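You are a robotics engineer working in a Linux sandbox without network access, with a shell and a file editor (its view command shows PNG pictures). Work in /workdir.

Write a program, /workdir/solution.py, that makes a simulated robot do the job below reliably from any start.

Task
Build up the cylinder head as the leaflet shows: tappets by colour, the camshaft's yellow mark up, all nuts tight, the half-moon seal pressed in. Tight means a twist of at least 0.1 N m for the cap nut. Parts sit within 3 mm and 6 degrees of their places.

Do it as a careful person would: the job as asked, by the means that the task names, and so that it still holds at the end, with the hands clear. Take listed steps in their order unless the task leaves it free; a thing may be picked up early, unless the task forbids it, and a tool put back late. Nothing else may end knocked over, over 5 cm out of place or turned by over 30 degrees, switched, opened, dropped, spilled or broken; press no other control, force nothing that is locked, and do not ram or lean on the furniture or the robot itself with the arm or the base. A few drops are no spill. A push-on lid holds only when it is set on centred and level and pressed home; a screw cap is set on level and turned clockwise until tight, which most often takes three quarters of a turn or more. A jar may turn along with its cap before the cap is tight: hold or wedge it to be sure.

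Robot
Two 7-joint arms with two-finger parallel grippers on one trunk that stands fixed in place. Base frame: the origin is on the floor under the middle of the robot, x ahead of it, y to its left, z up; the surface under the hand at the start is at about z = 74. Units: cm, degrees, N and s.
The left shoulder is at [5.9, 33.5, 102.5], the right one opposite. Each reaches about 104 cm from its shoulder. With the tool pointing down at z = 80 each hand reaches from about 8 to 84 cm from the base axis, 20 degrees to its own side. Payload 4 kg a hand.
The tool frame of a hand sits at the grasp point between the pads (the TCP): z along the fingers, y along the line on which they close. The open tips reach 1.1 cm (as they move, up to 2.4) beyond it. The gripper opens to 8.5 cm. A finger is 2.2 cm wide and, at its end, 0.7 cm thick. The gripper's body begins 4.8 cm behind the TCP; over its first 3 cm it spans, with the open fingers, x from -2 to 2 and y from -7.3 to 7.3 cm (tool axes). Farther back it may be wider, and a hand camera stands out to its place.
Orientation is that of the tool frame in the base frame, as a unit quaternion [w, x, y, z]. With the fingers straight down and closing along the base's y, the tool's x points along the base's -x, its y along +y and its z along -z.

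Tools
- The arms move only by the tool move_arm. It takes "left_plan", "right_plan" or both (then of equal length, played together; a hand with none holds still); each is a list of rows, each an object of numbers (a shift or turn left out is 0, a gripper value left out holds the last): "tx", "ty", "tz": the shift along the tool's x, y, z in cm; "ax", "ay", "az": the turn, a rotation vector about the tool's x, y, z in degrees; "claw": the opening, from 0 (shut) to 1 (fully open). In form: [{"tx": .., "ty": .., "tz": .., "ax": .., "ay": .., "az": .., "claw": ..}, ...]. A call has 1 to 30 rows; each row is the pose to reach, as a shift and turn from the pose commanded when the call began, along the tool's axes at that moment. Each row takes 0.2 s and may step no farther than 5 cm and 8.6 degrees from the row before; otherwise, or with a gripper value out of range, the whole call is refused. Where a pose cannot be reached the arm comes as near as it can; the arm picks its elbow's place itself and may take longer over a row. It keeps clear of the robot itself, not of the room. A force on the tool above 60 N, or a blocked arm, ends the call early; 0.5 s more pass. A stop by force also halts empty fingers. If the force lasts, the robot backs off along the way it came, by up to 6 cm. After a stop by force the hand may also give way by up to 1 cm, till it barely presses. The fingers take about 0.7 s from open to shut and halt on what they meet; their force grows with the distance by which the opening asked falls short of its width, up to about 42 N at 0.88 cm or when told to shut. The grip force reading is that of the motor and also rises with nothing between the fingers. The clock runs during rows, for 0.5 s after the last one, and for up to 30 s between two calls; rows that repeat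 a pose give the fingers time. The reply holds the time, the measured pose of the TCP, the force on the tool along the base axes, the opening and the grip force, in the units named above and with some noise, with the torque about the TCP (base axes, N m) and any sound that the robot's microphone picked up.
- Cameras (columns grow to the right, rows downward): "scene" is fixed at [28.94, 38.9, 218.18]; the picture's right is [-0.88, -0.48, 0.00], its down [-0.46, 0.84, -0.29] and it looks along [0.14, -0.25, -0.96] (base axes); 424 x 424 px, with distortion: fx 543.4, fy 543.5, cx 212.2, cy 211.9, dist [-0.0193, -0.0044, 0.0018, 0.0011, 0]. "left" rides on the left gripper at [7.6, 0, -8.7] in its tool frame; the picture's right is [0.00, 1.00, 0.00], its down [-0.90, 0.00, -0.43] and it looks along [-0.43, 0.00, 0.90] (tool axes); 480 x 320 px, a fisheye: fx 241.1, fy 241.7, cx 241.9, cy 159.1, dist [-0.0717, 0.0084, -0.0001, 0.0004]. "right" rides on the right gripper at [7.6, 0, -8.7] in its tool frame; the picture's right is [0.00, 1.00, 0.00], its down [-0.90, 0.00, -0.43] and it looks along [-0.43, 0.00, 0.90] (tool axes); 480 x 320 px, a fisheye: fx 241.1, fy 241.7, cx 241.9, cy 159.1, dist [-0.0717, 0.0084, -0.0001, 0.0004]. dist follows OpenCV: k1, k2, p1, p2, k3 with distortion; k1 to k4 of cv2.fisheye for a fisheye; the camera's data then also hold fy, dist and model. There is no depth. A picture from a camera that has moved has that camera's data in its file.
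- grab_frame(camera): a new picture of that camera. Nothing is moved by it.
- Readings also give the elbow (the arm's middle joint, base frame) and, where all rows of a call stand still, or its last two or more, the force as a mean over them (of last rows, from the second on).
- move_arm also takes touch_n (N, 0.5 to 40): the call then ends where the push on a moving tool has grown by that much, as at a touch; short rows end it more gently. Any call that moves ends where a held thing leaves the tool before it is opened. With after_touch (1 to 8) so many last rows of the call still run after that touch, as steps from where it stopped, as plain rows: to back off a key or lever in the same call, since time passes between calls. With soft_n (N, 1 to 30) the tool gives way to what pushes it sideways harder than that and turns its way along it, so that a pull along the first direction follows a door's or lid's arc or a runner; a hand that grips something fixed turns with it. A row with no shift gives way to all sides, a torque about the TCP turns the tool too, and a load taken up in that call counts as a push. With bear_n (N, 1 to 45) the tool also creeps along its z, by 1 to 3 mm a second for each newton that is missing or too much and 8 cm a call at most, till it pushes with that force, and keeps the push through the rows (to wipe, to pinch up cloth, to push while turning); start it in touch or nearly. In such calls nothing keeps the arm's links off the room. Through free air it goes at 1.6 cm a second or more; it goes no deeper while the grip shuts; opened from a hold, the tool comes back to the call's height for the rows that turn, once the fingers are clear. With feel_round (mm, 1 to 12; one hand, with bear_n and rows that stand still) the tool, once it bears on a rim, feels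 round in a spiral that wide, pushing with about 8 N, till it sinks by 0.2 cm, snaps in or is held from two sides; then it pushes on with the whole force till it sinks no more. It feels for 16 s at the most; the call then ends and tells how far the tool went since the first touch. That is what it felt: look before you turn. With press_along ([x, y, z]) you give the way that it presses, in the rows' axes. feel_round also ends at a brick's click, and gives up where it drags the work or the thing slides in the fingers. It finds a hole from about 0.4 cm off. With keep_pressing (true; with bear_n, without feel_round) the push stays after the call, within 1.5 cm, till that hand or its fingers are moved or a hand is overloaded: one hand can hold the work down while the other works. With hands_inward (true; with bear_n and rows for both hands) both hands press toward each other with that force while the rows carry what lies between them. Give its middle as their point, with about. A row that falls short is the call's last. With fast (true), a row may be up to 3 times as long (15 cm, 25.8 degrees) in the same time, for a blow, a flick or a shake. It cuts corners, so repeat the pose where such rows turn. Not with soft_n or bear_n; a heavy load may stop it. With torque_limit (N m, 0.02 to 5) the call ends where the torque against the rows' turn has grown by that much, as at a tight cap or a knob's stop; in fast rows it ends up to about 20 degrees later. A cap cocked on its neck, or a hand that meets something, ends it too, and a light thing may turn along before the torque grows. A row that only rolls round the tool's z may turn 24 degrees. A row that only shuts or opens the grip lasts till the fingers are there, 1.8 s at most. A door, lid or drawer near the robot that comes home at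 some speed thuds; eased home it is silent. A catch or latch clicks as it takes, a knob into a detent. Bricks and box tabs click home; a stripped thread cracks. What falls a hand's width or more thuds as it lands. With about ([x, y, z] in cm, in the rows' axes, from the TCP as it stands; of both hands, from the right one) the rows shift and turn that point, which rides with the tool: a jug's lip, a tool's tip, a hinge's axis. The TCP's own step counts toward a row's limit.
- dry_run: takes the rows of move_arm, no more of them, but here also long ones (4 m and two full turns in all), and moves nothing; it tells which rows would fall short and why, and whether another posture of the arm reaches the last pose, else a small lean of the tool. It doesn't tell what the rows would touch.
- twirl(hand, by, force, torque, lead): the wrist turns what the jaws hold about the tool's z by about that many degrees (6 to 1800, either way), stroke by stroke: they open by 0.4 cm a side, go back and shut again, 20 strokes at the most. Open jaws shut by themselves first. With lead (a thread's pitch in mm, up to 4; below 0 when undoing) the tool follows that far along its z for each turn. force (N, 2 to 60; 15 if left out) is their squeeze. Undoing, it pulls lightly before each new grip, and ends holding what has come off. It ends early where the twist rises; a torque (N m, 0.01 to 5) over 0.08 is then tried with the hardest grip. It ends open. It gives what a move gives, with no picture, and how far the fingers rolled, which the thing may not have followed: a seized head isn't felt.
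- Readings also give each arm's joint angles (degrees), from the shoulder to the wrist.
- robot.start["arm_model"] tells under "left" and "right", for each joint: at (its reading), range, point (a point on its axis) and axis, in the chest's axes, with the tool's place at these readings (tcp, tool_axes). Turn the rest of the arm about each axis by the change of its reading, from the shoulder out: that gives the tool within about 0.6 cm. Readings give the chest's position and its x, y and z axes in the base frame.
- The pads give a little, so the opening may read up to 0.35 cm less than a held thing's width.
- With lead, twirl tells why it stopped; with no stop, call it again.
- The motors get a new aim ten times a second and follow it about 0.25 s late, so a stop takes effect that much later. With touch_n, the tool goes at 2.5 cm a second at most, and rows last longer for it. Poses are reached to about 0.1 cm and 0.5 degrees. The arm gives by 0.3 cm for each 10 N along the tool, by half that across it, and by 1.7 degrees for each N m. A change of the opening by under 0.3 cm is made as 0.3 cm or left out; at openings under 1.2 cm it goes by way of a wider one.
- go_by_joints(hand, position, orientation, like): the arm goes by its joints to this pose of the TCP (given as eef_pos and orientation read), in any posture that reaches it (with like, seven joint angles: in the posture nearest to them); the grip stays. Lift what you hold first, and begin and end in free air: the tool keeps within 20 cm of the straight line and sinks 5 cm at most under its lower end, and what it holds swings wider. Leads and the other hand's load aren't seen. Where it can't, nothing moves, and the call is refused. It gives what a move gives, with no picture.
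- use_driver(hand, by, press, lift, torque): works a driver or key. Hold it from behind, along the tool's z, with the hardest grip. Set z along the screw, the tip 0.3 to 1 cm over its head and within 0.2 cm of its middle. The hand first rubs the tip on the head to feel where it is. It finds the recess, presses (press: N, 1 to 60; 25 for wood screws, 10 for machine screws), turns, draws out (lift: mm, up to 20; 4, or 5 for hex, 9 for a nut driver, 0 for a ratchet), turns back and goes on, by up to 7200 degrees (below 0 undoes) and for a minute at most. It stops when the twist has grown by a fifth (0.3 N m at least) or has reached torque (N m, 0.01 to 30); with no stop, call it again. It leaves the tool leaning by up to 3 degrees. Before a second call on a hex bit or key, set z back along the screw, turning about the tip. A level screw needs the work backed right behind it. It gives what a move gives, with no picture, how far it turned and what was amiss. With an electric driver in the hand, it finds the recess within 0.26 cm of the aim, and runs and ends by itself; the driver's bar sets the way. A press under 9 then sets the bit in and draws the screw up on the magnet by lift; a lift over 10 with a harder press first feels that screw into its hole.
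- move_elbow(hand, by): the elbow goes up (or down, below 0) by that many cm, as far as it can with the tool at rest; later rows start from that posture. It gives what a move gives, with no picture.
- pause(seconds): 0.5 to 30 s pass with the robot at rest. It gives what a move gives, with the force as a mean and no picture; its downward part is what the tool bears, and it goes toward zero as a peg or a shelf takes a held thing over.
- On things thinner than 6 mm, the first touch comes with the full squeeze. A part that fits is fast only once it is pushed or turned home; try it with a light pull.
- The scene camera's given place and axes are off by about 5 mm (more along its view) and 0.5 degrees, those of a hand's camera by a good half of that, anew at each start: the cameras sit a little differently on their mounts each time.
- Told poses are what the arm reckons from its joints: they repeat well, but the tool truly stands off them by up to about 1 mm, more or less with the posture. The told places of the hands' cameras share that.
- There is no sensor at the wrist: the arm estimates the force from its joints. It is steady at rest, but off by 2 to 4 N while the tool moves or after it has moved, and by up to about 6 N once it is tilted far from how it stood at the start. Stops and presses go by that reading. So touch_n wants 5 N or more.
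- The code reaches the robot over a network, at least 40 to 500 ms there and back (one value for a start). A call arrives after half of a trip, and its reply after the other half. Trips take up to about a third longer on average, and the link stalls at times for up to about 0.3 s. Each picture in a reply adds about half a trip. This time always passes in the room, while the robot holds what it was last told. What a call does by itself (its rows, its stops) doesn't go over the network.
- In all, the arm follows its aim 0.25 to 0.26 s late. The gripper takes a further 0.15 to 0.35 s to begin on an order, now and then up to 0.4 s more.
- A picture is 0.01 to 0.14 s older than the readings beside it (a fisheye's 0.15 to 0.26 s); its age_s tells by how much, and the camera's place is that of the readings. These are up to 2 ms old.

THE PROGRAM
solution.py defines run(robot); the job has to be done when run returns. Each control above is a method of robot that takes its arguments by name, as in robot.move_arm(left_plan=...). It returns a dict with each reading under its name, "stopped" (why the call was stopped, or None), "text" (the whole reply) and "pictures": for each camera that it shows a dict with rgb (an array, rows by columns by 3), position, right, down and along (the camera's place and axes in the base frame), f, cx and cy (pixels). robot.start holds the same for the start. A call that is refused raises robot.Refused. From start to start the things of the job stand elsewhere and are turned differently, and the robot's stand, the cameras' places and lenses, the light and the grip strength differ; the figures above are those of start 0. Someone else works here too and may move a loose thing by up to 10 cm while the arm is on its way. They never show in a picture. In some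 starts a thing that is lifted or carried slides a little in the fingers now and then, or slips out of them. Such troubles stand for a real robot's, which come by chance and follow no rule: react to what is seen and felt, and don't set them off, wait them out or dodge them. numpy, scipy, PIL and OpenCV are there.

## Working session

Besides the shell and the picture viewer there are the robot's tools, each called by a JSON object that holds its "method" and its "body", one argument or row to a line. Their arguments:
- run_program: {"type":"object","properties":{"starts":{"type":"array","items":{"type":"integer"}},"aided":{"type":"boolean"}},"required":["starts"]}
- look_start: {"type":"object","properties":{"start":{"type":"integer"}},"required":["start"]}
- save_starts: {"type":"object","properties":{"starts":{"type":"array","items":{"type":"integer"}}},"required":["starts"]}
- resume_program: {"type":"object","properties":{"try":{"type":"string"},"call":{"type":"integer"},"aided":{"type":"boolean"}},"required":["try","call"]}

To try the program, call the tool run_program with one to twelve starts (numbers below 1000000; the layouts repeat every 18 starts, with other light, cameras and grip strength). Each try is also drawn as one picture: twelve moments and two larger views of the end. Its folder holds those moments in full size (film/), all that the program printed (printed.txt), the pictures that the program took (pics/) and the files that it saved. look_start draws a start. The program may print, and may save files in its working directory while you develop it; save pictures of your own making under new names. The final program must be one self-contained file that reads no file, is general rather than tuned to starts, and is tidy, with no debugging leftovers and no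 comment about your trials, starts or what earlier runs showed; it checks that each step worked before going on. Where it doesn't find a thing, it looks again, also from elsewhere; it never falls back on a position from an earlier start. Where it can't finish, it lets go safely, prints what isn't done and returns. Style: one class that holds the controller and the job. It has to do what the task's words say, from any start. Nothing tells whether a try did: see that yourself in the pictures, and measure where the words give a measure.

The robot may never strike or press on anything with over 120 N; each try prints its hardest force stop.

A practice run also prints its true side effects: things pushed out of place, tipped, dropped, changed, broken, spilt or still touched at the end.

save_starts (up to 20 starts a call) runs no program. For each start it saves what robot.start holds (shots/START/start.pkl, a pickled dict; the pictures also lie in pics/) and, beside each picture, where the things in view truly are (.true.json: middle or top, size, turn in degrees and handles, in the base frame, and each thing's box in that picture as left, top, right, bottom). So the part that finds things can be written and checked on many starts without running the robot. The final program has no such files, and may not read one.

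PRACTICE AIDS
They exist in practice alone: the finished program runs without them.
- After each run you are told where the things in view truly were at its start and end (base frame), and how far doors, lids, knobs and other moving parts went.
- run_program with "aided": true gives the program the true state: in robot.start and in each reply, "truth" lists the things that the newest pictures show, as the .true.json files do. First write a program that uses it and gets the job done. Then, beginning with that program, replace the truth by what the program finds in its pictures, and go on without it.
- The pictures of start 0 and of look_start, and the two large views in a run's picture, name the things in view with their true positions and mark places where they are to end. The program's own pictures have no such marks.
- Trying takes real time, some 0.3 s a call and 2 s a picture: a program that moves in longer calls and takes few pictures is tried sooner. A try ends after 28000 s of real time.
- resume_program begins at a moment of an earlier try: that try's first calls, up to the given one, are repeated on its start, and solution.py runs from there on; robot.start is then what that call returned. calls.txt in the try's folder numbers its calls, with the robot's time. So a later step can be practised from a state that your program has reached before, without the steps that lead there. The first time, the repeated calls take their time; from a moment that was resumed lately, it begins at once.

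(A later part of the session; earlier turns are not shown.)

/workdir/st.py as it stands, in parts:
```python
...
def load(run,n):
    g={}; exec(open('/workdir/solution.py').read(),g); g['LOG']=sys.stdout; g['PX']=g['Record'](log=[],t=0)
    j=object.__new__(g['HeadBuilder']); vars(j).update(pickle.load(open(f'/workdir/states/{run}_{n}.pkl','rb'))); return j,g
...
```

{"method": "run_program", "body": {
  "starts": [50,51,52,53,54,55,56,57,58,59]
}}

```text
start 50: the program ran to its end; ended at 2372 s after 751 calls; force stops 0; side effects: none; picture: runs/029_start50/film.png
truly, at the start (base frame, cm): inlet tappet middle [52.9, 21.8, 76.1], turned -78.0 degrees; exhaust tappet middle [45.5, 25.9, 76.1], turned -78.0 degrees; inlet tappet middle [54.6, 7.2, 75.3], turned -145.0 degrees; exhaust tappet middle [58.8, 30.8, 75.3], turned -177.0 degrees; inlet tappet middle [62.9, 14.7, 75.3], turned -45.0 degrees; exhaust tappet middle [46.6, 20.5, 76.1], turned -78.0 degrees; camshaft middle [40.4, -11.8, 77.4], turned -78.0 degrees; bearing cap middle [57.6, -60.0, 75.0], turned -32.0 degrees; bearing cap middle [79.5, -41.4, 75.0], turned 113.0 degrees; bearing cap middle [68.1, -6.6, 75.0], turned 13.0 degrees; cap nut middle [45.2, -32.0, 74.7], turned 47.0 degrees; cap nut middle [49.0, -35.5, 74.7], turned -20.0 degrees; cap nut middle [56.4, -40.9, 74.7], turned 56.0 degrees; cap nut middle [71.6, -37.6, 74.7], turned 129.0 degrees; cap nut middle [64.8, -42.2, 74.7], turned 18.0 degrees; half-moon seal middle [62.1, -50.9, 75.9], turned -78.0 degrees
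truly, at the end (base frame, cm): inlet tappet middle [57.8, -16.7, 81.4], turned -46.0 degrees; exhaust tappet middle [57.1, -13.2, 81.4], turned -52.0 degrees; inlet tappet middle [54.2, 0.5, 81.4], turned -140.0 degrees; exhaust tappet middle [55.3, -4.6, 81.4], turned 113.0 degrees; inlet tappet middle [56.0, -8.1, 81.4], turned -102.0 degrees; exhaust tappet middle [58.9, -21.8, 81.4], turned -46.0 degrees; camshaft middle [56.1, -8.5, 84.2], turned -78.0 degrees; bearing cap middle [58.3, -19.3, 85.2], turned 102.0 degrees; bearing cap middle [56.5, -10.6, 85.2], turned -78.0 degrees; bearing cap middle [54.6, -2.0, 85.2], turned 102.0 degrees; cap nut middle [57.1, -1.5, 86.9], turned -70.0 degrees; cap nut middle [54.1, -11.2, 86.9], turned 102.0 degrees; cap nut middle [52.2, -2.6, 86.9], turned -2.0 degrees; cap nut middle [59.0, -10.1, 86.9], turned 110.0 degrees; cap nut middle [60.8, -18.7, 86.9], turned 152.0 degrees; cap nut middle [55.9, -19.8, 86.9], turned 41.0 degrees

start 51: the program ran to its end; ended at 2308 s after 805 calls; force stops 0; side effects: none; picture: runs/029_start51/film.png
truly, at the start (base frame, cm): inlet tappet middle [62.4, 48.1, 75.3], turned -96.0 degrees; exhaust tappet middle [41.6, 49.0, 76.1], turned -77.0 degrees; inlet tappet middle [39.9, 27.7, 75.3], turned -124.0 degrees; exhaust tappet middle [67.7, 52.3, 75.3], turned -24.0 degrees; inlet tappet middle [58.1, 31.4, 75.3], turned -161.0 degrees; exhaust tappet middle [42.8, 43.6, 76.1], turned -77.0 degrees; camshaft middle [37.0, 11.2, 77.4], turned -77.0 degrees; bearing cap middle [52.7, -22.2, 75.0], turned 166.0 degrees; bearing cap middle [60.2, -32.8, 75.0], turned 106.0 degrees; bearing cap middle [79.8, -17.5, 75.0], turned 126.0 degrees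; cap nut middle [63.4, -10.7, 74.7], turned 63.0 degrees; cap nut middle [56.5, -8.7, 74.7], turned -179.0 degrees; cap nut middle [37.8, -11.5, 74.7], turned -175.0 degrees; cap nut middle [57.5, -18.8, 74.7], turned -98.0 degrees; cap nut middle [68.4, -19.3, 74.7], turned 56.0 degrees; cap nut middle [55.9, -13.0, 74.7], turned 153.0 degrees
truly, at the end (base frame, cm): inlet tappet middle [50.6, 23.8, 81.4], turned 168.0 degrees; exhaust tappet middle [53.7, 10.1, 81.4], turned -173.0 degrees; inlet tappet middle [52.6, 15.2, 81.4], turned 128.0 degrees; exhaust tappet middle [51.8, 18.7, 81.4], turned -108.0 degrees; inlet tappet middle [54.5, 6.6, 81.4], turned 88.0 degrees; exhaust tappet middle [55.7, 1.5, 81.4], turned -170.0 degrees; camshaft middle [52.6, 14.8, 84.2], turned -77.0 degrees; bearing cap middle [55.1, 4.1, 85.2], turned -77.0 degrees; bearing cap middle [51.2, 21.2, 85.2], turned 103.0 degrees; bearing cap middle [53.1, 12.6, 85.2], turned -77.0 degrees; cap nut middle [50.7, 12.1, 86.9], turned 70.0 degrees; cap nut middle [55.6, 13.2, 86.9], turned -60.0 degrees; cap nut middle [48.7, 20.7, 86.9], turned -173.0 degrees; cap nut middle [57.5, 4.6, 86.9], turned -67.0 degrees; cap nut middle [52.6, 3.5, 86.9], turned 61.0 degrees; cap nut middle [53.6, 21.8, 86.9], turned -178.0 degrees

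start 52: the program ran to its end; ended at 2612 s after 812 calls; force stops 0; side effects: none; picture: runs/029_start52/film.png
truly, at the start (base frame, cm): inlet tappet middle [69.1, 21.4, 75.3], turned -128.0 degrees; exhaust tappet middle [52.6, 34.6, 76.1], turned -82.0 degrees; inlet tappet middle [52.2, 23.9, 76.1], turned -92.0 degrees; exhaust tappet middle [66.1, 36.5, 75.3], turned 63.0 degrees; inlet tappet middle [52.4, 14.8, 75.3], turned 170.0 degrees; exhaust tappet middle [58.4, 29.2, 76.1], turned -93.0 degrees; camshaft middle [38.7, -0.6, 77.4], turned -92.0 degrees; bearing cap middle [71.7, -28.9, 75.0], turned 133.0 degrees; bearing cap middle [37.2, -25.8, 75.0], turned 179.0 degrees; bearing cap middle [67.1, -18.0, 75.0], turned -113.0 degrees; cap nut middle [44.3, -9.4, 74.7], turned 68.0 degrees; cap nut middle [46.5, -19.0, 74.7], turned 154.0 degrees; cap nut middle [53.9, -25.0, 74.7], turned -137.0 degrees; cap nut middle [46.0, -35.0, 74.7], turned 135.0 degrees; cap nut middle [49.0, -28.3, 74.7], turned -20.0 degrees; cap nut middle [31.7, -36.3, 74.7], turned 78.0 degrees
truly, at the end (base frame, cm): camshaft middle [54.7, -1.0, 84.2], turned -92.0 degrees; bearing cap middle [54.6, -3.2, 85.2], turned -92.0 degrees; bearing cap middle [54.8, 5.6, 85.2], turned 89.0 degrees; cap nut middle [57.3, 5.5, 86.9], turned -65.0 degrees; cap nut middle [52.3, 5.7, 86.9], turned 180.0 degrees; cap nut middle [52.1, -3.1, 86.9], turned 177.0 degrees; cap nut middle [57.1, -3.3, 86.9], turned 106.0 degrees; half-moon seal middle [54.2, -18.8, 83.2], turned 89.0 degrees

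start 53: the program ran to its end; ended at 6902 s after 3740 calls; force stops 0; side effects: none; picture: runs/029_start53/film.png
truly, at the start (base frame, cm): inlet tappet middle [71.4, 31.8, 76.1], turned -99.0 degrees; exhaust tappet middle [58.1, 36.6, 75.3], turned 76.0 degrees; inlet tappet middle [64.2, 27.3, 76.1], turned -99.0 degrees; exhaust tappet middle [70.5, 47.0, 75.3], turned 23.0 degrees; inlet tappet middle [77.2, 17.8, 75.3], turned 104.0 degrees; exhaust tappet middle [65.1, 33.0, 76.1], turned -94.0 degrees; camshaft middle [47.6, 4.9, 77.4], turned -99.0 degrees; bearing cap middle [76.3, -5.0, 75.0], turned 64.0 degrees; bearing cap middle [68.0, -19.5, 75.0], turned -124.0 degrees; bearing cap middle [74.3, -32.1, 75.0], turned -125.0 degrees; cap nut middle [54.0, -20.7, 74.7], turned -123.0 degrees; cap nut middle [48.7, -16.8, 74.7], turned 133.0 degrees; cap nut middle [60.7, -20.8, 74.7], turned -111.0 degrees; cap nut middle [38.5, -16.7, 74.7], turned -133.0 degrees; cap nut middle [62.8, -29.8, 74.7], turned 41.0 degrees; cap nut middle [40.8, -24.3, 74.7], turned -13.0 degrees
truly, at the end (base frame, cm): inlet tappet middle [62.1, -5.9, 81.4], turned -93.0 degrees; inlet tappet middle [64.9, 11.5, 81.4], turned 131.0 degrees; exhaust tappet middle [64.1, 6.3, 81.4], turned -92.0 degrees; inlet tappet middle [63.5, 2.7, 81.4], turned 87.0 degrees; camshaft middle [63.4, 2.3, 84.2], turned -99.0 degrees; bearing cap middle [63.1, 0.2, 85.2], turned 81.0 degrees; bearing cap middle [64.5, 8.9, 85.2], turned 81.0 degrees; bearing cap middle [61.7, -8.5, 85.2], turned -99.0 degrees; cap nut middle [60.6, 0.6, 86.9], turned -125.0 degrees; cap nut middle [67.0, 8.5, 86.9], turned 112.0 degrees; cap nut middle [62.4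, -22.2, 74.7], turned -90.0 degrees; cap nut middle [64.2, -8.9, 86.9], turned -134.0 degrees; cap nut middle [59.2, -8.1, 86.9], turned 42.0 degrees; cap nut middle [62.0, 9.3, 86.9], turned -1.0 degrees; half-moon seal middle [68.4, -40.9, 74.9], turned 173.0 degrees
Not done: nut 4 (the nut 4 could not be brought).
Not done: half-moon seal (not begun).

start 54: the program ran to its end; ended at 2089 s after 700 calls; force stops 0; side effects: none; picture: runs/029_start54/film.png
truly, at the start (base frame, cm): inlet tappet middle [77.0, 24.3, 75.3], turned -68.0 degrees; exhaust tappet middle [62.0, 33.3, 76.1], turned -105.0 degrees; inlet tappet middle [58.8, 14.3, 75.3], turned 28.0 degrees; exhaust tappet middle [68.2, 31.7, 76.1], turned -105.0 degrees; inlet tappet middle [70.3, 7.4, 75.3], turned -164.0 degrees; exhaust tappet middle [60.6, 28.0, 76.1], turned -105.0 degrees; camshaft middle [40.5, 2.0, 77.4], turned -105.0 degrees; bearing cap middle [58.6, -27.1, 75.0], turned -97.0 degrees; bearing cap middle [33.3, -43.0, 75.0], turned -132.0 degrees; bearing cap middle [68.8, -3.5, 75.0], turned -122.0 degrees; cap nut middle [48.8, -26.3, 74.7], turned 10.0 degrees; cap nut middle [45.1, -22.5, 74.7], turned -130.0 degrees; cap nut middle [38.0, -20.3, 74.7], turned -19.0 degrees; cap nut middle [32.1, -25.4, 74.7], turned -49.0 degrees; cap nut middle [44.8, -36.0, 74.7], turned 22.0 degrees; cap nut middle [36.2, -37.4, 74.7], turned 58.0 degrees
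truly, at the end (base frame, cm): exhaust tappet middle [52.5, -15.2, 81.4], turned 146.0 degrees; camshaft middle [56.0, -2.0, 84.2], turned -105.0 degrees; bearing cap middle [55.4, -4.2, 85.2], turned -105.0 degrees; bearing cap middle [53.2, -12.7, 85.2], turned 75.0 degrees; bearing cap middle [57.7, 4.3, 85.2], turned 75.0 degrees; cap nut middle [57.8, -4.9, 86.9], turned -16.0 degrees; cap nut middle [55.2, 4.9, 86.9], turned 0.0 degrees; cap nut middle [53.0, -3.6, 86.9], turned -65.0 degrees; cap nut middle [60.1, 3.7, 86.9], turned -70.0 degrees; cap nut middle [50.8, -12.1, 86.9], turned 40.0 degrees; cap nut middle [55.6, -13.4, 86.9], turned 105.0 degrees; half-moon seal middle [51.5, -19.3, 83.2], turned -106.0 degrees

start 55: the program ran to its end; ended at 2128 s after 657 calls; force stops 0; side effects: none; picture: runs/029_start55/film.png
truly, at the start (base frame, cm): inlet tappet middle [49.1, 33.1, 76.1], turned -80.0 degrees; exhaust tappet middle [41.8, 37.4, 76.1], turned -80.0 degrees; inlet tappet middle [43.8, 26.5, 76.1], turned -80.0 degrees; exhaust tappet middle [65.8, 28.8, 75.3], turned -137.0 degrees; inlet tappet middle [52.7, 20.1, 75.3], turned 24.0 degrees; exhaust tappet middle [42.8, 32.0, 76.1], turned -80.0 degrees; camshaft middle [35.6, -0.1, 77.4], turned -80.0 degrees; bearing cap middle [76.4, -38.3, 75.0], turned 103.0 degrees; bearing cap middle [44.9, -44.9, 75.0], turned 106.0 degrees; bearing cap middle [54.8, -20.0, 75.0], turned 18.0 degrees; cap nut middle [58.9, -16.7, 74.7], turned -157.0 degrees; cap nut middle [40.5, -24.4, 74.7], turned -129.0 degrees; cap nut middle [50.0, -25.2, 74.7], turned -67.0 degrees; cap nut middle [47.2, -32.7, 74.7], turned 105.0 degrees; cap nut middle [42.3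, -32.8, 74.7], turned -89.0 degrees; cap nut middle [53.8, -34.6, 74.7], turned -147.0 degrees
truly, at the end (base frame, cm): inlet tappet middle [52.9, -5.6, 81.4], turned -166.0 degrees; exhaust tappet middle [52.2, -2.0, 81.4], turned -134.0 degrees; inlet tappet middle [51.2, 3.1, 81.4], turned -130.0 degrees; exhaust tappet middle [53.8, -10.7, 81.4], turned 140.0 degrees; inlet tappet middle [49.7, 11.8, 81.4], turned -158.0 degrees; exhaust tappet middle [50.6, 6.6, 81.4], turned -165.0 degrees; camshaft middle [51.3, 2.7, 84.2], turned -80.0 degrees; bearing cap middle [51.7, 0.6, 85.2], turned 101.0 degrees; bearing cap middle [53.3, -8.1, 85.2], turned -80.0 degrees; bearing cap middle [50.2, 9.3, 85.2], turned -80.0 degrees; cap nut middle [52.6, 9.7, 86.9], turned -61.0 degrees; cap nut middle [54.2, 1.0, 86.9], turned -126.0 degrees; cap nut middle [49.3, 0.1, 86.9], turned -62.0 degrees; cap nut middle [55.7, -7.7, 86.9], turned 104.0 degrees; cap nut middle [50.8, -8.6, 86.9], turned -67.0 degrees; cap nut middle [47.7, 8.8, 86.9], turned -52.0 degrees

start 56: the program ran to its end; ended at 2458 s after 806 calls; force stops 0; side effects: none; picture: runs/029_start56/film.png
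truly, at the start (base frame, cm): inlet tappet middle [86.7, 22.4, 75.3], turned -53.0 degrees; exhaust tappet middle [63.7, 45.4, 75.3], turned -32.0 degrees; inlet tappet middle [63.1, 23.3, 76.1], turned -98.0 degrees; exhaust tappet middle [85.8, 41.2, 75.3], turned 84.0 degrees; inlet tappet middle [69.4, 22.4, 76.1], turned -98.0 degrees; exhaust tappet middle [63.9, 28.5, 76.1], turned -95.0 degrees; camshaft middle [47.1, 0.4, 77.4], turned -98.0 degrees; bearing cap middle [67.0, -26.0, 75.0], turned -90.0 degrees; bearing cap middle [69.1, -37.9, 75.0], turned 7.0 degrees; bearing cap middle [38.8, -38.4, 75.0], turned -7.0 degrees; cap nut middle [43.1, -22.6, 74.7], turned 117.0 degrees; cap nut middle [60.8, -29.8, 74.7], turned -131.0 degrees; cap nut middle [48.1, -20.8, 74.7], turned 105.0 degrees; cap nut middle [48.9, -37.0, 74.7], turned -141.0 degrees; cap nut middle [50.3, -45.4, 74.7], turned -90.0 degrees; half-moon seal middle [63.2, -41.3, 74.9], turned -46.0 degrees
truly, at the end (base frame, cm): inlet tappet middle [63.0, -1.3, 81.4], turned -142.0 degrees; exhaust tappet middle [61.1, -15.2, 81.4], turned -54.0 degrees; inlet tappet middle [64.2, 7.4, 81.4], turned 173.0 degrees; exhaust tappet middle [63.5, 2.3, 81.4], turned -17.0 degrees; inlet tappet middle [61.8, -10.1, 81.4], turned -96.0 degrees; camshaft middle [62.9, -1.8, 84.2], turned -98.0 degrees; bearing cap middle [62.6, -3.9, 85.2], turned -98.0 degrees; bearing cap middle [63.8, 4.8, 85.2], turned 83.0 degrees; bearing cap middle [61.5, -12.6, 85.2], turned 82.0 degrees; cap nut middle [61.3, 5.1, 86.9], turned -68.0 degrees; cap nut middle [65.1, -4.2, 86.9], turned 110.0 degrees; cap nut middle [59.0, -12.3, 86.9], turned -135.0 degrees; cap nut middle [66.3, 4.5, 86.9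], turned 177.0 degrees; cap nut middle [63.9, -13.0, 86.9], turned -145.0 degrees; cap nut middle [60.2, -3.6, 86.9], turned -136.0 degrees; half-moon seal middle [60.6, -19.4, 83.2], turned 82.0 degrees

start 57: the program ran to its end; ended at 2261 s after 702 calls; force stops 0; side effects: none; picture: runs/029_start57/film.png
truly, at the start (base frame, cm): inlet tappet middle [82.8, 33.3, 75.3], turned 111.0 degrees; exhaust tappet middle [64.1, 52.7, 75.3], turned -114.0 degrees; inlet tappet middle [55.2, 28.1, 76.1], turned -92.0 degrees; exhaust tappet middle [76.9, 45.3, 75.3], turned 94.0 degrees; inlet tappet middle [61.6, 27.9, 76.1], turned -92.0 degrees; exhaust tappet middle [55.4, 33.6, 76.1], turned -92.0 degrees; camshaft middle [41.3, 3.9, 77.4], turned -92.0 degrees; bearing cap middle [59.3, -30.9, 75.0], turned -36.0 degrees; bearing cap middle [68.3, 5.9, 75.0], turned 75.0 degrees; bearing cap middle [71.8, -25.0, 75.0], turned 149.0 degrees; cap nut middle [49.0, -20.3, 74.7], turned -143.0 degrees; cap nut middle [40.9, -14.9, 74.7], turned -91.0 degrees; cap nut middle [58.1, -18.5, 74.7], turned -53.0 degrees; cap nut middle [41.1, -21.0, 74.7], turned -27.0 degrees; cap nut middle [36.4, -31.4, 74.7], turned 103.0 degrees; cap nut middle [42.8, -40.4, 74.7], turned -19.0 degrees
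truly, at the end (base frame, cm): inlet tappet middle [57.3, 3.6, 81.4], turned 10.0 degrees; exhaust tappet middle [56.7, -10.4, 81.4], turned 138.0 degrees; inlet tappet middle [57.0, -5.2, 81.4], turned 141.0 degrees; exhaust tappet middle [57.5, 7.2, 81.4], turned -2.0 degrees; inlet tappet middle [57.7, 12.4, 81.4], turned 177.0 degrees; exhaust tappet middle [57.1, -1.6, 81.4], turned 178.0 degrees; camshaft middle [57.3, 3.3, 84.2], turned -92.0 degrees; bearing cap middle [57.3, 1.0, 85.2], turned 87.0 degrees; bearing cap middle [57.5, 9.8, 85.2], turned -92.0 degrees; bearing cap middle [56.8, -7.7, 85.2], turned -92.0 degrees; cap nut middle [60.1, 9.7, 86.9], turned -62.0 degrees; cap nut middle [54.3, -7.7, 86.9], turned 112.0 degrees; half-moon seal middle [56.6, -14.6, 83.2], turned 87.0 degrees

start 58: the program ran to its end; ended at 2403 s after 810 calls; force stops 0; side effects: none; picture: runs/029_start58/film.png
truly, at the start (base frame, cm): inlet tappet middle [64.6, 34.9, 75.3], turned 156.0 degrees; exhaust tappet middle [48.9, 42.0, 75.3], turned -152.0 degrees; inlet tappet middle [47.6, 24.2, 76.1], turned -88.0 degrees; exhaust tappet middle [50.3, 47.5, 75.3], turned -76.0 degrees; inlet tappet middle [67.3, 12.6, 75.3], turned -125.0 degrees; exhaust tappet middle [47.1, 29.7, 76.1], turned -84.0 degrees; camshaft middle [37.4, -1.7, 77.4], turned -84.0 degrees; bearing cap middle [69.4, -10.9, 75.0], turned 14.0 degrees; bearing cap middle [65.8, 1.9, 75.0], turned 142.0 degrees; bearing cap middle [63.0, -19.8, 75.0], turned -38.0 degrees; cap nut middle [46.3, -21.6, 74.7], turned -33.0 degrees; cap nut middle [38.2, -20.4, 74.7], turned 77.0 degrees; cap nut middle [49.9, -34.6, 74.7], turned -50.0 degrees; cap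 nut middle [37.6, -35.0, 74.7], turned -45.0 degrees; cap nut middle [66.5, -34.8, 74.7], turned -19.0 degrees; cap nut middle [54.0, -52.1, 74.7], turned -16.0 degrees
truly, at the end (base frame, cm): inlet tappet middle [54.2, -8.5, 81.4], turned 75.0 degrees; exhaust tappet middle [54.6, -13.6, 81.4], turned 169.0 degrees; camshaft middle [53.3, -0.1, 84.2], turned -84.0 degrees; bearing cap middle [54.5, -11.1, 85.2], turned 96.0 degrees; bearing cap middle [52.7, 6.5, 85.2], turned -85.0 degrees; bearing cap middle [53.5, -2.3, 85.2], turned 96.0 degrees; cap nut middle [51.9, -11.3, 86.9], turned 47.0 degrees; half-moon seal middle [55.1, -17.8, 83.2], turned -83.0 degrees

start 59: the program ran to its end; ended at 2089 s after 695 calls; force stops 0; side effects: none; picture: runs/029_start59/film.png
truly, at the start (base frame, cm): inlet tappet middle [80.3, 10.6, 75.3], turned -139.0 degrees; exhaust tappet middle [61.3, 33.9, 76.1], turned -104.0 degrees; inlet tappet middle [58.6, 23.2, 76.1], turned -104.0 degrees; exhaust tappet middle [83.5, 24.0, 75.3], turned -98.0 degrees; exhaust tappet middle [59.9, 28.6, 76.1], turned -104.0 degrees; camshaft middle [40.2, 2.3, 77.4], turned -104.0 degrees; bearing cap middle [27.6, -41.6, 75.0], turned -153.0 degrees; bearing cap middle [36.6, -51.8, 75.0], turned -61.0 degrees; bearing cap middle [54.3, -37.9, 75.0], turned -62.0 degrees; cap nut middle [52.0, -25.0, 74.7], turned -43.0 degrees; cap nut middle [51.7, -21.0, 74.7], turned -21.0 degrees; cap nut middle [37.6, -28.0, 74.7], turned 67.0 degrees; cap nut middle [33.1, -20.9, 74.7], turned 173.0 degrees; cap nut middle [61.4, -30.6, 74.7], turned 79.0 degrees; cap nut middle [47.5, -26.5, 74.7], turned -109.0 degrees; half-moon seal middle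 [46.3, -36.6, 74.9], turned -67.0 degrees
truly, at the end (base frame, cm): camshaft middle [55.7, -1.6, 84.2], turned -104.0 degrees; bearing cap middle [57.3, 4.8, 85.2], turned -104.0 degrees; bearing cap middle [53.0, -12.3, 85.2], turned 76.0 degrees; bearing cap middle [55.2, -3.7, 85.2], turned 76.0 degrees; cap nut middle [54.9, 5.4, 86.9], turned 120.0 degrees; cap nut middle [59.7, 4.2, 86.9], turned -11.0 degrees; cap nut middle [55.5, -12.9, 86.9], turned 37.0 degrees; cap nut middle [50.6, -11.7, 86.9], turned 169.0 degrees; cap nut middle [57.6, -4.3, 86.9], turned 46.0 degrees; cap nut middle [52.7, -3.1, 86.9], turned -65.0 degrees; half-moon seal middle [51.4, -18.9, 83.2], turned 76.0 degrees
```

View /workdir/runs/029_start53/film.png

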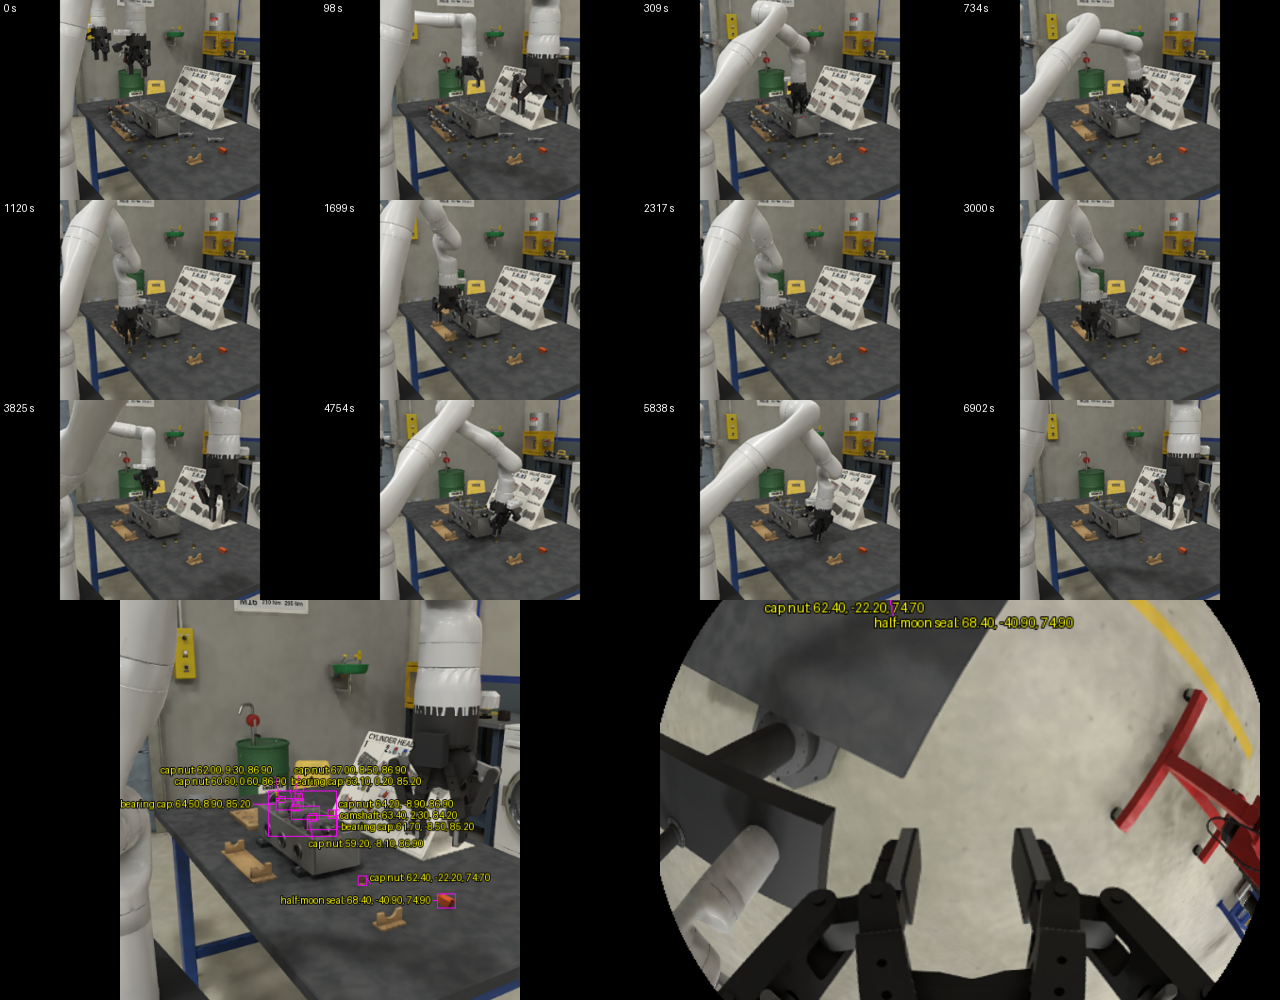

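```bash
cd /workdir; cat cl.sh; ls runs/029_start53 | head; ls runs/029_start53/pics | wc -l; grep -n twirl runs/029_start53/calls.txt | cut -c1-150 | tail -30; df -h /workdir | tail -1
```

```text
#!/bin/bash
# cl.sh run fromcall tocall [width] : log lines by call number
python3 - "$@" <<'P'
import sys,re
run,a,b=sys.argv[1],int(sys.argv[2]),int(sys.argv[3]); w=int(sys.argv[4]) if len(sys.argv)>4 else 220
for l in open(f'/workdir/runs/{run}/log.txt'):
    m=re.match(r'\s*(?:#|\[\d+-|!! call |\.\. call )(\d+)',l)
    if m and a<=int(m[1])<=b and ' dots ' not in l:
        l=re.sub(r'(yaw|roll|pitch)=(-?\d+)\.?\d*',lambda m:m[1][0]+m[2],l.strip()).replace('score=','s'); print(l[:w])
P
calls.txt
film
film.png
pics
printed.txt
solution.py
1250
2093:2093 3378.3 s twirl
2094:2094 3450.6 s twirl
2095:2095 3491.1 s twirl
2096:2096 3502.8 s twirl
2121:2121 3604.1 s twirl
2122:2122 3663.5 s twirl
2123:2123 3716.8 s twirl
2124:2124 3728.5 s twirl
2148:2148 3824.6 s twirl
2149:2149 3884.7 s twirl
2150:2150 3947.6 s twirl
2151:2151 3960.0 s twirl
2177:2177 4060.6 s twirl
2178:2178 4133.7 s twirl
2179:2179 4183.1 s twirl
2180:2180 4195.1 s twirl
2203:2203 4287.7 s twirl
2204:2204 4360.4 s twirl
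2205:2205 4410.1 s twirl
2206:2206 4421.8 s twirl
/dev/vda        252G   19G   63G  24% /
```

```bash
cd /workdir/runs/029_start53; ls pics | head -5; cat pics/$(ls pics | grep json | sed -n 100p); sed -n 395,410p calls.txt; python3 - <<'E'
import json,glob,numpy as np
calls=[l.split() for l in open('calls.txt')]
g=[c for c in calls if 'grab_frame' in c]
fs=sorted(glob.glob('pics/*.json'))
fs=[f for f in fs if 'true' not in f]
print(len(g),len(fs))
for i,f in enumerate(fs):
    if 70<=i<135:
        j=json.load(open(f)); print(f[5:], g[i-3][:2] if i>=3 else '', np.round(j['position'],1), np.round(j['along'],2))
E
```

```text
000_left.json
000_left.png
000_right.json
000_right.png
000_scene.json
{"position": [62.45, -3.57, 102.0], "right": [0.9877, -0.1567, 0.0038], "down": [-0.1431, -0.8919, 0.4291], "along": [-0.0639, -0.4244, -0.9032], "f": 241.1, "cx": 241.9, "cy": 159.1, "fy": 241.7, "dist": [-0.0717, 0.0084, -0.0001, 0.0004], "model": "fisheye", "age_s": 0.227}395 680.5 s pause
396 680.8 s grab_frame
397 682.7 s move_arm
398 684.0 s pause
399 684.2 s grab_frame
400 685.5 s move_arm
401 687.3 s move_arm
402 689.3 s move_arm
403 690.6 s pause
404 690.9 s grab_frame
405 694.1 s move_arm
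406 698.0 s move_arm
407 699.4 s pause
408 699.8 s grab_frame
409 701.6 s move_arm
410 702.6 s move_arm
622 625
1247_right.json ['285', '496.7'] [ 45.8 -13.   88.2] [-0.37 -0.23 -0.9 ]
1252_right.json ['291', '505.4'] [ 45.8 -13.   85.4] [-0.37 -0.22 -0.9 ]
1262_right.json ['295', '512.1'] [ 45.8 -13.   96.4] [-0.37 -0.22 -0.9 ]
1265_right.json ['298', '516.3'] [ 45.8 -12.9  88.1] [-0.37 -0.23 -0.9 ]
126_right.json ['301', '520.1'] [ 52.1 -18.5  97.8] [-0.4  -0.15 -0.9 ]
1270_right.json ['305', '527.3'] [ 45.8 -13.   85.3] [-0.36 -0.23 -0.9 ]
1280_right.json ['310', '534.1'] [ 45.9 -12.9  96.3] [-0.37 -0.23 -0.9 ]
1283_right.json ['314', '540.9'] [ 45.8 -12.8  88.2] [-0.36 -0.23 -0.9 ]
1289_right.json ['318', '546.6'] [ 45.9 -12.9  85.4] [-0.36 -0.23 -0.9 ]
1299_right.json ['326', '559.9'] [ 45.9 -12.8  96.3] [-0.37 -0.23 -0.9 ]
1302_right.json ['330', '566.6'] [ 45.8 -12.9  88.2] [-0.37 -0.23 -0.9 ]
1307_right.json ['333', '570.5'] [ 45.9 -13.   85.4] [-0.37 -0.22 -0.9 ]
130_right.json ['336', '574.0'] [ 52.  -18.   89.6] [-0.4  -0.17 -0.9 ]
1317_right.json ['339', '579.5'] [ 45.8 -13.   96.4] [-0.37 -0.22 -0.9 ]
1320_right.json ['342', '586.1'] [ 45.8 -12.8  88.2] [-0.36 -0.23 -0.9 ]
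1325_right.json ['346', '592.5'] [ 45.9 -13.   85.4] [-0.37 -0.22 -0.9 ]
1335_right.json ['350', '600.7'] [ 45.8 -13.2  96.4] [-0.37 -0.21 -0.9 ]
1338_right.json ['353', '604.6'] [ 46.  -13.   88.1] [-0.37 -0.22 -0.9 ]
1343_right.json ['358', '611.0'] [ 45.9 -13.1  85.4] [-0.36 -0.22 -0.91]
1354_right.json ['362', '618.8'] [ 45.9 -13.   96.4] [-0.36 -0.22 -0.9 ]
1357_right.json ['366', '622.4'] [ 46.  -13.1  88.1] [-0.37 -0.22 -0.9 ]
135_right.json ['372', '632.9'] [ 52.1 -17.9  86.8] [-0.4  -0.17 -0.9 ]
1362_right.json ['375', '639.1'] [ 45.8 -12.8  85.4] [-0.36 -0.24 -0.9 ]
1374_right.json ['378', '643.1'] [ 46.  -12.9  96.4] [-0.37 -0.23 -0.9 ]
1377_right.json ['383', '648.9'] [ 45.8 -12.9  88.2] [-0.36 -0.23 -0.9 ]
1382_right.json ['396', '680.8'] [ 45.8 -12.9  85.4] [-0.36 -0.24 -0.9 ]
1392_right.json ['399', '684.2'] [ 45.8 -12.8  96.4] [-0.36 -0.24 -0.9 ]
1395_right.json ['404', '690.9'] [ 45.8 -13.   88.2] [-0.36 -0.23 -0.9 ]
1400_right.json ['408', '699.8'] [ 45.7 -12.9  85.4] [-0.35 -0.24 -0.9 ]
140_right.json ['412', '704.2'] [ 62.4  -3.6 102. ] [-0.06 -0.42 -0.9 ]
1410_right.json ['418', '714.9'] [ 45.9 -13.   96.3] [-0.37 -0.23 -0.9 ]
1413_right.json ['423', '725.5'] [ 45.6 -12.7  88.2] [-0.35 -0.25 -0.9 ]
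1418_right.json ['426', '730.2'] [ 45.7 -12.9  85.4] [-0.35 -0.24 -0.9 ]
1429_right.json ['429', '735.9'] [ 45.8 -13.   96.3] [-0.37 -0.24 -0.9 ]
1432_right.json ['432', '741.7'] [ 45.9 -13.   88.2] [-0.36 -0.24 -0.9 ]
1437_right.json ['436', '749.7'] [ 46.  -13.   85.4] [-0.36 -0.23 -0.9 ]
1447_right.json ['439', '754.4'] [ 45.9 -13.1  96.4] [-0.36 -0.23 -0.9 ]
1450_right.json ['444', '786.4'] [ 45.8 -13.2  88.2] [-0.36 -0.23 -0.9 ]
1455_right.json ['449', '792.4'] [ 45.8 -13.1  85.4] [-0.36 -0.24 -0.9 ]
145_right.json ['455', '801.0'] [62.5 -3.6 95.1] [-0.08 -0.42 -0.9 ]
1465_right.json ['458', '805.8'] [ 45.8 -13.1  96.4] [-0.36 -0.24 -0.9 ]
1468_right.json ['461', '810.7'] [ 45.6 -12.7  88.1] [-0.34 -0.26 -0.9 ]
1473_right.json ['464', '816.3'] [ 45.9 -13.   85.4] [-0.35 -0.24 -0.9 ]
1483_right.json ['467', '822.0'] [ 45.7 -12.9  96.4] [-0.35 -0.24 -0.9 ]
1486_right.json ['470', '826.8'] [ 45.7 -13.   88.2] [-0.36 -0.25 -0.9 ]
1491_right.json ['474', '839.8'] [ 45.8 -13.   85.3] [-0.36 -0.24 -0.9 ]
1503_right.json ['478', '846.6'] [ 45.8 -13.   96.3] [-0.36 -0.24 -0.9 ]
1507_right.json ['481', '851.6'] [ 45.6 -12.9  88.2] [-0.35 -0.25 -0.9 ]
1512_right.json ['484', '856.6'] [ 45.6 -13.   85.4] [-0.35 -0.24 -0.9 ]
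151_right.json ['488', '864.0'] [62.4 -3.5 95.6] [-0.06 -0.42 -0.9 ]
1522_right.json ['491', '868.7'] [ 45.6 -12.9  96.4] [-0.35 -0.25 -0.9 ]
1525_right.json ['497', '883.9'] [ 45.4 -12.8  88.2] [-0.34 -0.26 -0.9 ]
1530_right.json ['502', '890.6'] [ 45.6 -12.9  85.3] [-0.35 -0.25 -0.9 ]
1540_right.json ['512', '910.2'] [ 45.5 -12.9  96.4] [-0.35 -0.26 -0.9 ]
1543_right.json ['515', '913.9'] [ 45.4 -12.7  88.2] [-0.34 -0.27 -0.9 ]
1548_right.json ['520', '920.1'] [ 45.5 -13.   85.4] [-0.35 -0.25 -0.9 ]
1558_right.json ['524', '927.8'] [ 45.6 -13.   96.3] [-0.35 -0.25 -0.9 ]
1561_right.json ['528', '931.4'] [ 45.7 -13.   88.2] [-0.35 -0.25 -0.9 ]
1566_right.json ['534', '942.3'] [ 45.5 -12.8  85.4] [-0.35 -0.26 -0.9 ]
156_left.json ['537', '947.5'] [78.9 30.8 98.8] [-0.42  0.07 -0.9 ]
1576_right.json ['541', '953.2'] [ 45.6 -12.8  96.4] [-0.35 -0.26 -0.9 ]
1579_right.json ['546', '959.1'] [ 45.5 -12.8  88.1] [-0.35 -0.26 -0.9 ]
1584_right.json ['556', '977.0'] [ 45.4 -12.8  85.4] [-0.34 -0.27 -0.9 ]
1595_right.json ['559', '981.0'] [ 45.4 -12.7  96.4] [-0.34 -0.26 -0.9 ]
1598_right.json ['564', '986.9'] [ 45.4 -12.7  88.2] [-0.34 -0.26 -0.9 ]
```

```bash
cd /workdir; cat > pv.py <<'E'
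# pv.py run a b : camera poses (and TCP) of the pictures of calls a..b
import json,glob,sys,numpy as np,os
run,a,b=sys.argv[1],int(sys.argv[2]),int(sys.argv[3])
t={int(l.split()[0]):l.split()[1] for l in open(f'runs/{run}/calls.txt') if l.split()[0].isdigit()}
fs=sorted((int(os.path.basename(f).split('_')[0]),f) for f in glob.glob(f'runs/{run}/pics/*.json') if 'true' not in f and 'scene' not in f)
for n,f in fs:
    if a<=n<=b:
        j=json.load(open(f)); al,d=np.array(j['along']),np.array(j['down'])
        x=-.43*al-.903*d; z=.903*al-.43*d
        tcp=np.array(j['position'])-7.6*x+8.7*z
        print(os.path.basename(f)[:-5],t.get(n),'tcp',np.round(tcp,1),'hd %.0f'%np.degrees(np.arctan2(x[1],x[0])),'z',np.round(z,2))
E
python3 pv.py 029_start53 300 520; python3 pv.py 029_start53 2206 2290
```

```text
308_left 532.5 tcp [55.  27.  89.2] hd -8 z [-0.01  0.   -1.  ]
312_left 539.3 tcp [55.1 27.1 81. ] hd -11 z [-0.01 -0.   -1.  ]
317_left 546.3 tcp [55.2 27.  78.2] hd -11 z [ 0. -0. -1.]
321_left 552.2 tcp [63.6  2.8 93.2] hd -99 z [ 0. -0. -1.]
325_left 559.6 tcp [63.6  2.8 86.4] hd -99 z [-0.01  0.   -1.  ]
332_left 570.2 tcp [63.5  2.6 86.9] hd -99 z [ 0. -0. -1.]
336_left 574.0 tcp [51.6  3.2 93.3] hd -12 z [-0.  0. -1.]
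339_left 579.5 tcp [49.  18.  93.4] hd -12 z [ 0.34 -0.07 -0.94]
342_left 586.1 tcp [45.1  5.6 93.6] hd -12 z [ 0.42 -0.08 -0.91]
346_left 592.5 tcp [48.4  7.  83.4] hd -98 z [-0.07  0.01 -1.  ]
352_left 604.3 tcp [48.1  7.1 78.8] hd -99 z [-0.07  0.02 -1.  ]
356_left 609.4 tcp [63.9  4.6 92.9] hd -99 z [ 0.   -0.01 -1.  ]
360_left 617.2 tcp [63.8  4.6 87.9] hd -99 z [ 0. -0. -1.]
369_left 630.2 tcp [62.7 16.2 97.2] hd -17 z [ 0.4  -0.12 -0.91]
373_left 637.5 tcp [62.   4.4 94.3] hd 105 z [ 0.05 -0.17 -0.98]
376_left 641.5 tcp [64.9  1.7 94.9] hd 39 z [ 0.    0.01 -1.  ]
379_left 644.2 tcp [64.2 -0.4 95.1] hd -30 z [ 0.07 -0.04 -1.  ]
382_left 648.6 tcp [55.8  4.6 91.6] hd -31 z [ 0.71 -0.42 -0.57]
385_left 657.7 tcp [62.8 -2.  95. ] hd -100 z [ 0. -0. -1.]
390_left 668.8 tcp [58.9 -0.9 94.3] hd -165 z [ 0.17  0.04 -0.98]
394_right 679.2 tcp [ 74.3 -32.2  86.8] hd 54 z [ 0. -0. -1.]
397_right 682.7 tcp [ 74.3 -32.1  78.5] hd 55 z [ 0. -0. -1.]
402_right 689.3 tcp [ 74.3 -32.   75.8] hd 55 z [-0.  0. -1.]
406_right 698.0 tcp [61.6 -8.6 90.9] hd 81 z [ 0.01  0.   -1.  ]
411_right 703.9 tcp [61.7 -8.4 90.1] hd 81 z [ 0.   -0.01 -1.  ]
417_right 714.7 tcp [61.7 -8.5 89. ] hd 81 z [-0.01  0.   -1.  ]
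420_right 720.3 tcp [ 69.7 -20.7  87.8] hd -34 z [-0.14  0.1  -0.99]
423_right 725.5 tcp [ 68.6 -20.   79.7] hd -34 z [-0.14  0.1  -0.99]
428_right 735.6 tcp [ 68.2 -19.7  77. ] hd -34 z [-0.14  0.1  -0.99]
442_left 784.8 tcp [50.9 21.  87. ] hd -84 z [ 0.  0. -1.]
445_left 787.5 tcp [51.1 21.1 78.7] hd -84 z [-0.   -0.01 -1.  ]
450_left 794.0 tcp [51. 21. 76.] hd -84 z [-0.    0.01 -1.  ]
455_left 801.0 tcp [64.6  9.  91.4] hd -99 z [-0. -0. -1.]
459_left 809.1 tcp [64.5  8.9 90.3] hd -99 z [-0. -0. -1.]
465_left 820.4 tcp [64.6  8.8 89.2] hd -99 z [ 0.  0. -1.]
470_right 826.8 tcp [70.1 -2.4 89.7] hd 157 z [ 0.16 -0.07 -0.98]
473_right 839.5 tcp [71.7 -7.1 91.1] hd 92 z [-0.01  0.26 -0.97]
477_right 846.4 tcp [75.4 -5.4 86.2] hd 22 z [ 0.24  0.1  -0.97]
480_right 851.4 tcp [64.4 -9.9 91.6] hd 23 z [ 0.76  0.31 -0.58]
484_right 856.6 tcp [71.6 -6.8 91.1] hd -48 z [ 0.17 -0.19 -0.97]
487_right 863.7 tcp [ 73.7 -11.1  89.6] hd -113 z [ 0.07  0.16 -0.98]
493_right 878.2 tcp [75.2 -5.5 80.4] hd 154 z [ 0.07  0.16 -0.99]
498_right 885.2 tcp [75.4 -5.1 77.6] hd 154 z [ 0.08  0.15 -0.99]
504_right 896.3 tcp [70.2 -2.4 89.7] hd 157 z [ 0.16 -0.06 -0.98]
507_right 902.4 tcp [71.7 -7.1 91. ] hd 92 z [-0.01  0.26 -0.97]
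510_right 908.7 tcp [75.3 -5.4 86.1] hd 22 z [ 0.24  0.09 -0.97]
513_right 912.2 tcp [64.3 -9.9 91.5] hd 22 z [ 0.76  0.31 -0.57]
517_right 916.6 tcp [71.5 -6.8 91.1] hd -48 z [ 0.18 -0.19 -0.97]
520_right 920.1 tcp [ 73.7 -11.2  89.6] hd -113 z [ 0.07  0.16 -0.99]
2206_left 4421.8 tcp [ 48.8 -16.9  87.7] hd -110 z [ 0. -0. -1.]
2210_left 4429.5 tcp [ 48.8 -16.7  79.6] hd -19 z [-0.  0. -1.]
2215_left 4436.6 tcp [ 48.8 -16.8  76.8] hd -15 z [ 0.   -0.01 -1.  ]
2219_left 4442.9 tcp [67.   8.5 92. ] hd -22 z [ 0.  0. -1.]
2223_left 4449.4 tcp [67.1  8.5 91.1] hd -23 z [ 0.  0. -1.]
2236_right 4470.1 tcp [ 62.8 -29.9  87.7] hd -19 z [ 0.  0. -1.]
2240_right 4475.5 tcp [ 62.9 -29.9  79.5] hd 8 z [ 0. -0. -1.]
2245_right 4485.3 tcp [ 62.9 -29.9  76.7] hd 13 z [ 0.01 -0.   -1.  ]
2249_right 4491.2 tcp [59.4 -8.1 91.8] hd 25 z [-0. -0. -1.]
2253_right 4495.8 tcp [59.3 -8.1 90.9] hd 25 z [-0. -0. -1.]
2264_right 4514.8 tcp [ 54.1 -20.8  87.8] hd 21 z [ 0. -0. -1.]
2267_right 4518.7 tcp [ 53.9 -20.7  79.4] hd 24 z [-0.  0. -1.]
2272_right 4525.0 tcp [ 54.1 -20.8  76.7] hd 27 z [-0.  0. -1.]
2276_right 4530.6 tcp [60.6  0.6 91.6] hd 32 z [ 0. -0. -1.]
2280_right 4538.9 tcp [60.7  0.5 91. ] hd 32 z [ 0. -0. -1.]
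```

```bash
cd /workdir; python3 pv.py 029_start53 520 720 | cut -d' ' -f1,3- ; echo ...; python3 pv.py 029_start53 1900 2130 | cut -d' ' -f1,3-
```

```text
520_right tcp [ 73.7 -11.2  89.6] hd -113 z [ 0.07  0.16 -0.99]
524_right tcp [72.7 -7.5 89.7] hd 152 z [ 0.15 -0.08 -0.99]
528_right tcp [ 73.8 -13.5  91.1] hd 88 z [ 0.02  0.34 -0.94]
531_right tcp [ 77.6 -10.9  86.1] hd 17 z [ 0.24  0.08 -0.97]
534_right tcp [ 74.9 -11.7  85.5] hd 18 z [ 0.48  0.15 -0.86]
539_right tcp [ 71.5 -16.7  90.6] hd -52 z [ 0. -0. -1.]
542_right tcp [ 75.6 -16.5  89.6] hd -118 z [ 0.08  0.15 -0.99]
548_right tcp [ 78.2 -11.7  78.6] hd 64 z [ 0.15  0.31 -0.94]
553_right tcp [ 78.6 -10.8  75.9] hd 64 z [ 0.15  0.31 -0.94]
564_right tcp [ 73.  -23.1  86.8] hd 54 z [-0.  0. -1.]
567_right tcp [ 72.9 -23.   78.7] hd 54 z [-0.  0. -1.]
572_right tcp [ 72.9 -22.9  75.8] hd 54 z [-0.  0. -1.]
576_right tcp [63.   0.2 90.9] hd 81 z [ 0. -0. -1.]
580_right tcp [63.2  0.2 90.1] hd 81 z [ 0. -0. -1.]
586_right tcp [63.1  0.2 89. ] hd 81 z [-0.  0. -1.]
589_right tcp [ 38.6 -16.8  87.6] hd 30 z [-0.  0. -1.]
593_right tcp [ 38.5 -16.7  79.5] hd 20 z [-0. -0. -1.]
599_right tcp [ 38.5 -16.8  76.7] hd 19 z [ 0. -0. -1.]
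609_right tcp [ 38.5 -16.8  87.7] hd 19 z [ 0. -0. -1.]
612_right tcp [ 38.8 -16.7  79.5] hd 19 z [ 0.  0. -1.]
617_right tcp [ 38.7 -16.8  76.6] hd 23 z [ 0. -0. -1.]
627_right tcp [ 38.7 -16.7  87.7] hd 23 z [ 0.   -0.01 -1.  ]
630_right tcp [ 38.7 -16.8  79.5] hd 23 z [-0.  0. -1.]
636_right tcp [ 38.8 -16.7  76.7] hd 24 z [ 0. -0. -1.]
646_right tcp [ 38.7 -16.8  87.7] hd 25 z [-0. -0. -1.]
649_right tcp [ 38.8 -16.8  79.5] hd 24 z [-0. -0. -1.]
654_right tcp [ 38.8 -16.8  76.6] hd 25 z [-0.  0. -1.]
664_right tcp [ 38.7 -16.8  87.6] hd 25 z [ 0.   -0.01 -1.  ]
668_right tcp [ 38.7 -16.8  79.5] hd 26 z [-0.    0.01 -1.  ]
673_right tcp [ 38.8 -16.8  76.8] hd 25 z [-0. -0. -1.]
683_right tcp [ 38.7 -16.8  87.7] hd 25 z [-0.  0. -1.]
686_right tcp [ 38.8 -16.8  79.5] hd 25 z [-0. -0. -1.]
691_right tcp [ 38.8 -16.7  76.7] hd 26 z [-0. -0. -1.]
701_right tcp [ 38.8 -16.8  87.6] hd 25 z [-0. -0. -1.]
704_right tcp [ 38.7 -16.8  79.5] hd 25 z [-0. -0. -1.]
710_right tcp [ 38.7 -16.8  76.7] hd 25 z [ 0. -0. -1.]
...
1900_right tcp [ 39.5 -17.5  76.6] hd 33 z [-0.  0. -1.]
1910_right tcp [ 39.5 -17.5  87.7] hd 34 z [ 0.   -0.01 -1.  ]
1913_right tcp [ 39.6 -17.4  79.5] hd 34 z [ 0. -0. -1.]
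1918_right tcp [ 39.5 -17.5  76.6] hd 34 z [-0.  0. -1.]
1928_right tcp [ 39.5 -17.3  87.7] hd 33 z [ 0.  0. -1.]
1931_right tcp [ 39.6 -17.4  79.5] hd 35 z [-0.01 -0.   -1.  ]
1936_right tcp [ 39.6 -17.4  76.7] hd 35 z [-0.01 -0.   -1.  ]
1946_right tcp [ 39.6 -17.3  87.6] hd 35 z [ 0.  0. -1.]
1949_right tcp [ 39.6 -17.4  79.4] hd 35 z [ 0.   -0.01 -1.  ]
1954_right tcp [ 39.6 -17.3  76.7] hd 34 z [ 0. -0. -1.]
1965_right tcp [ 39.7 -17.3  87.7] hd 34 z [ 0. -0. -1.]
1968_right tcp [ 39.7 -17.4  79.5] hd 31 z [-0.  0. -1.]
1973_right tcp [ 39.6 -17.5  76.7] hd 34 z [-0.  0. -1.]
1983_right tcp [ 39.6 -17.4  87.7] hd 34 z [-0. -0. -1.]
1986_right tcp [ 39.7 -17.4  79.5] hd 36 z [ 0.  0. -1.]
1991_right tcp [ 39.7 -17.4  76.7] hd 32 z [ 0.  0. -1.]
2001_right tcp [ 39.7 -17.3  87.6] hd 33 z [-0. -0. -1.]
2004_right tcp [ 39.6 -17.3  79.5] hd 34 z [-0.01 -0.   -1.  ]
2009_right tcp [ 39.6 -17.4  76.6] hd 34 z [-0.    0.01 -1.  ]
2021_right tcp [ 39.6 -17.3  87.7] hd 34 z [ 0. -0. -1.]
2024_right tcp [ 39.6 -17.4  79.5] hd 33 z [-0.  0. -1.]
2029_right tcp [ 39.6 -17.4  76.7] hd 34 z [ 0.   -0.01 -1.  ]
2039_right tcp [ 39.6 -17.4  87.7] hd 33 z [ 0.    0.01 -1.  ]
2042_right tcp [ 39.6 -17.4  79.5] hd 33 z [ 0.   -0.01 -1.  ]
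2047_right tcp [ 39.7 -17.4  76.7] hd 33 z [ 0. -0. -1.]
2057_right tcp [ 39.6 -17.4  87.7] hd 33 z [ 0.  0. -1.]
2060_right tcp [ 39.7 -17.4  79.5] hd 34 z [-0. -0. -1.]
2066_right tcp [ 39.6 -17.4  76.6] hd 32 z [ 0.    0.01 -1.  ]
2076_right tcp [ 39.6 -17.5  87.7] hd 32 z [ 0.    0.01 -1.  ]
2079_right tcp [ 39.5 -17.5  79.5] hd 30 z [-0. -0. -1.]
2084_right tcp [ 39.7 -17.4  76.7] hd 30 z [ 0.  0. -1.]
2094_right tcp [ 39.6 -17.5  87.7] hd 30 z [ 0. -0. -1.]
2097_right tcp [ 39.7 -17.5  79.5] hd 31 z [-0. -0. -1.]
2102_right tcp [ 39.7 -17.5  76.7] hd 29 z [-0.  0. -1.]
2112_right tcp [ 39.6 -17.5  87.6] hd 29 z [-0. -0. -1.]
2115_right tcp [ 39.7 -17.5  79.5] hd 32 z [-0. -0. -1.]
2120_right tcp [ 39.7 -17.5  76.7] hd 29 z [-0. -0. -1.]
2130_right tcp [ 39.8 -17.5  87.7] hd 29 z [-0. -0. -1.]
```

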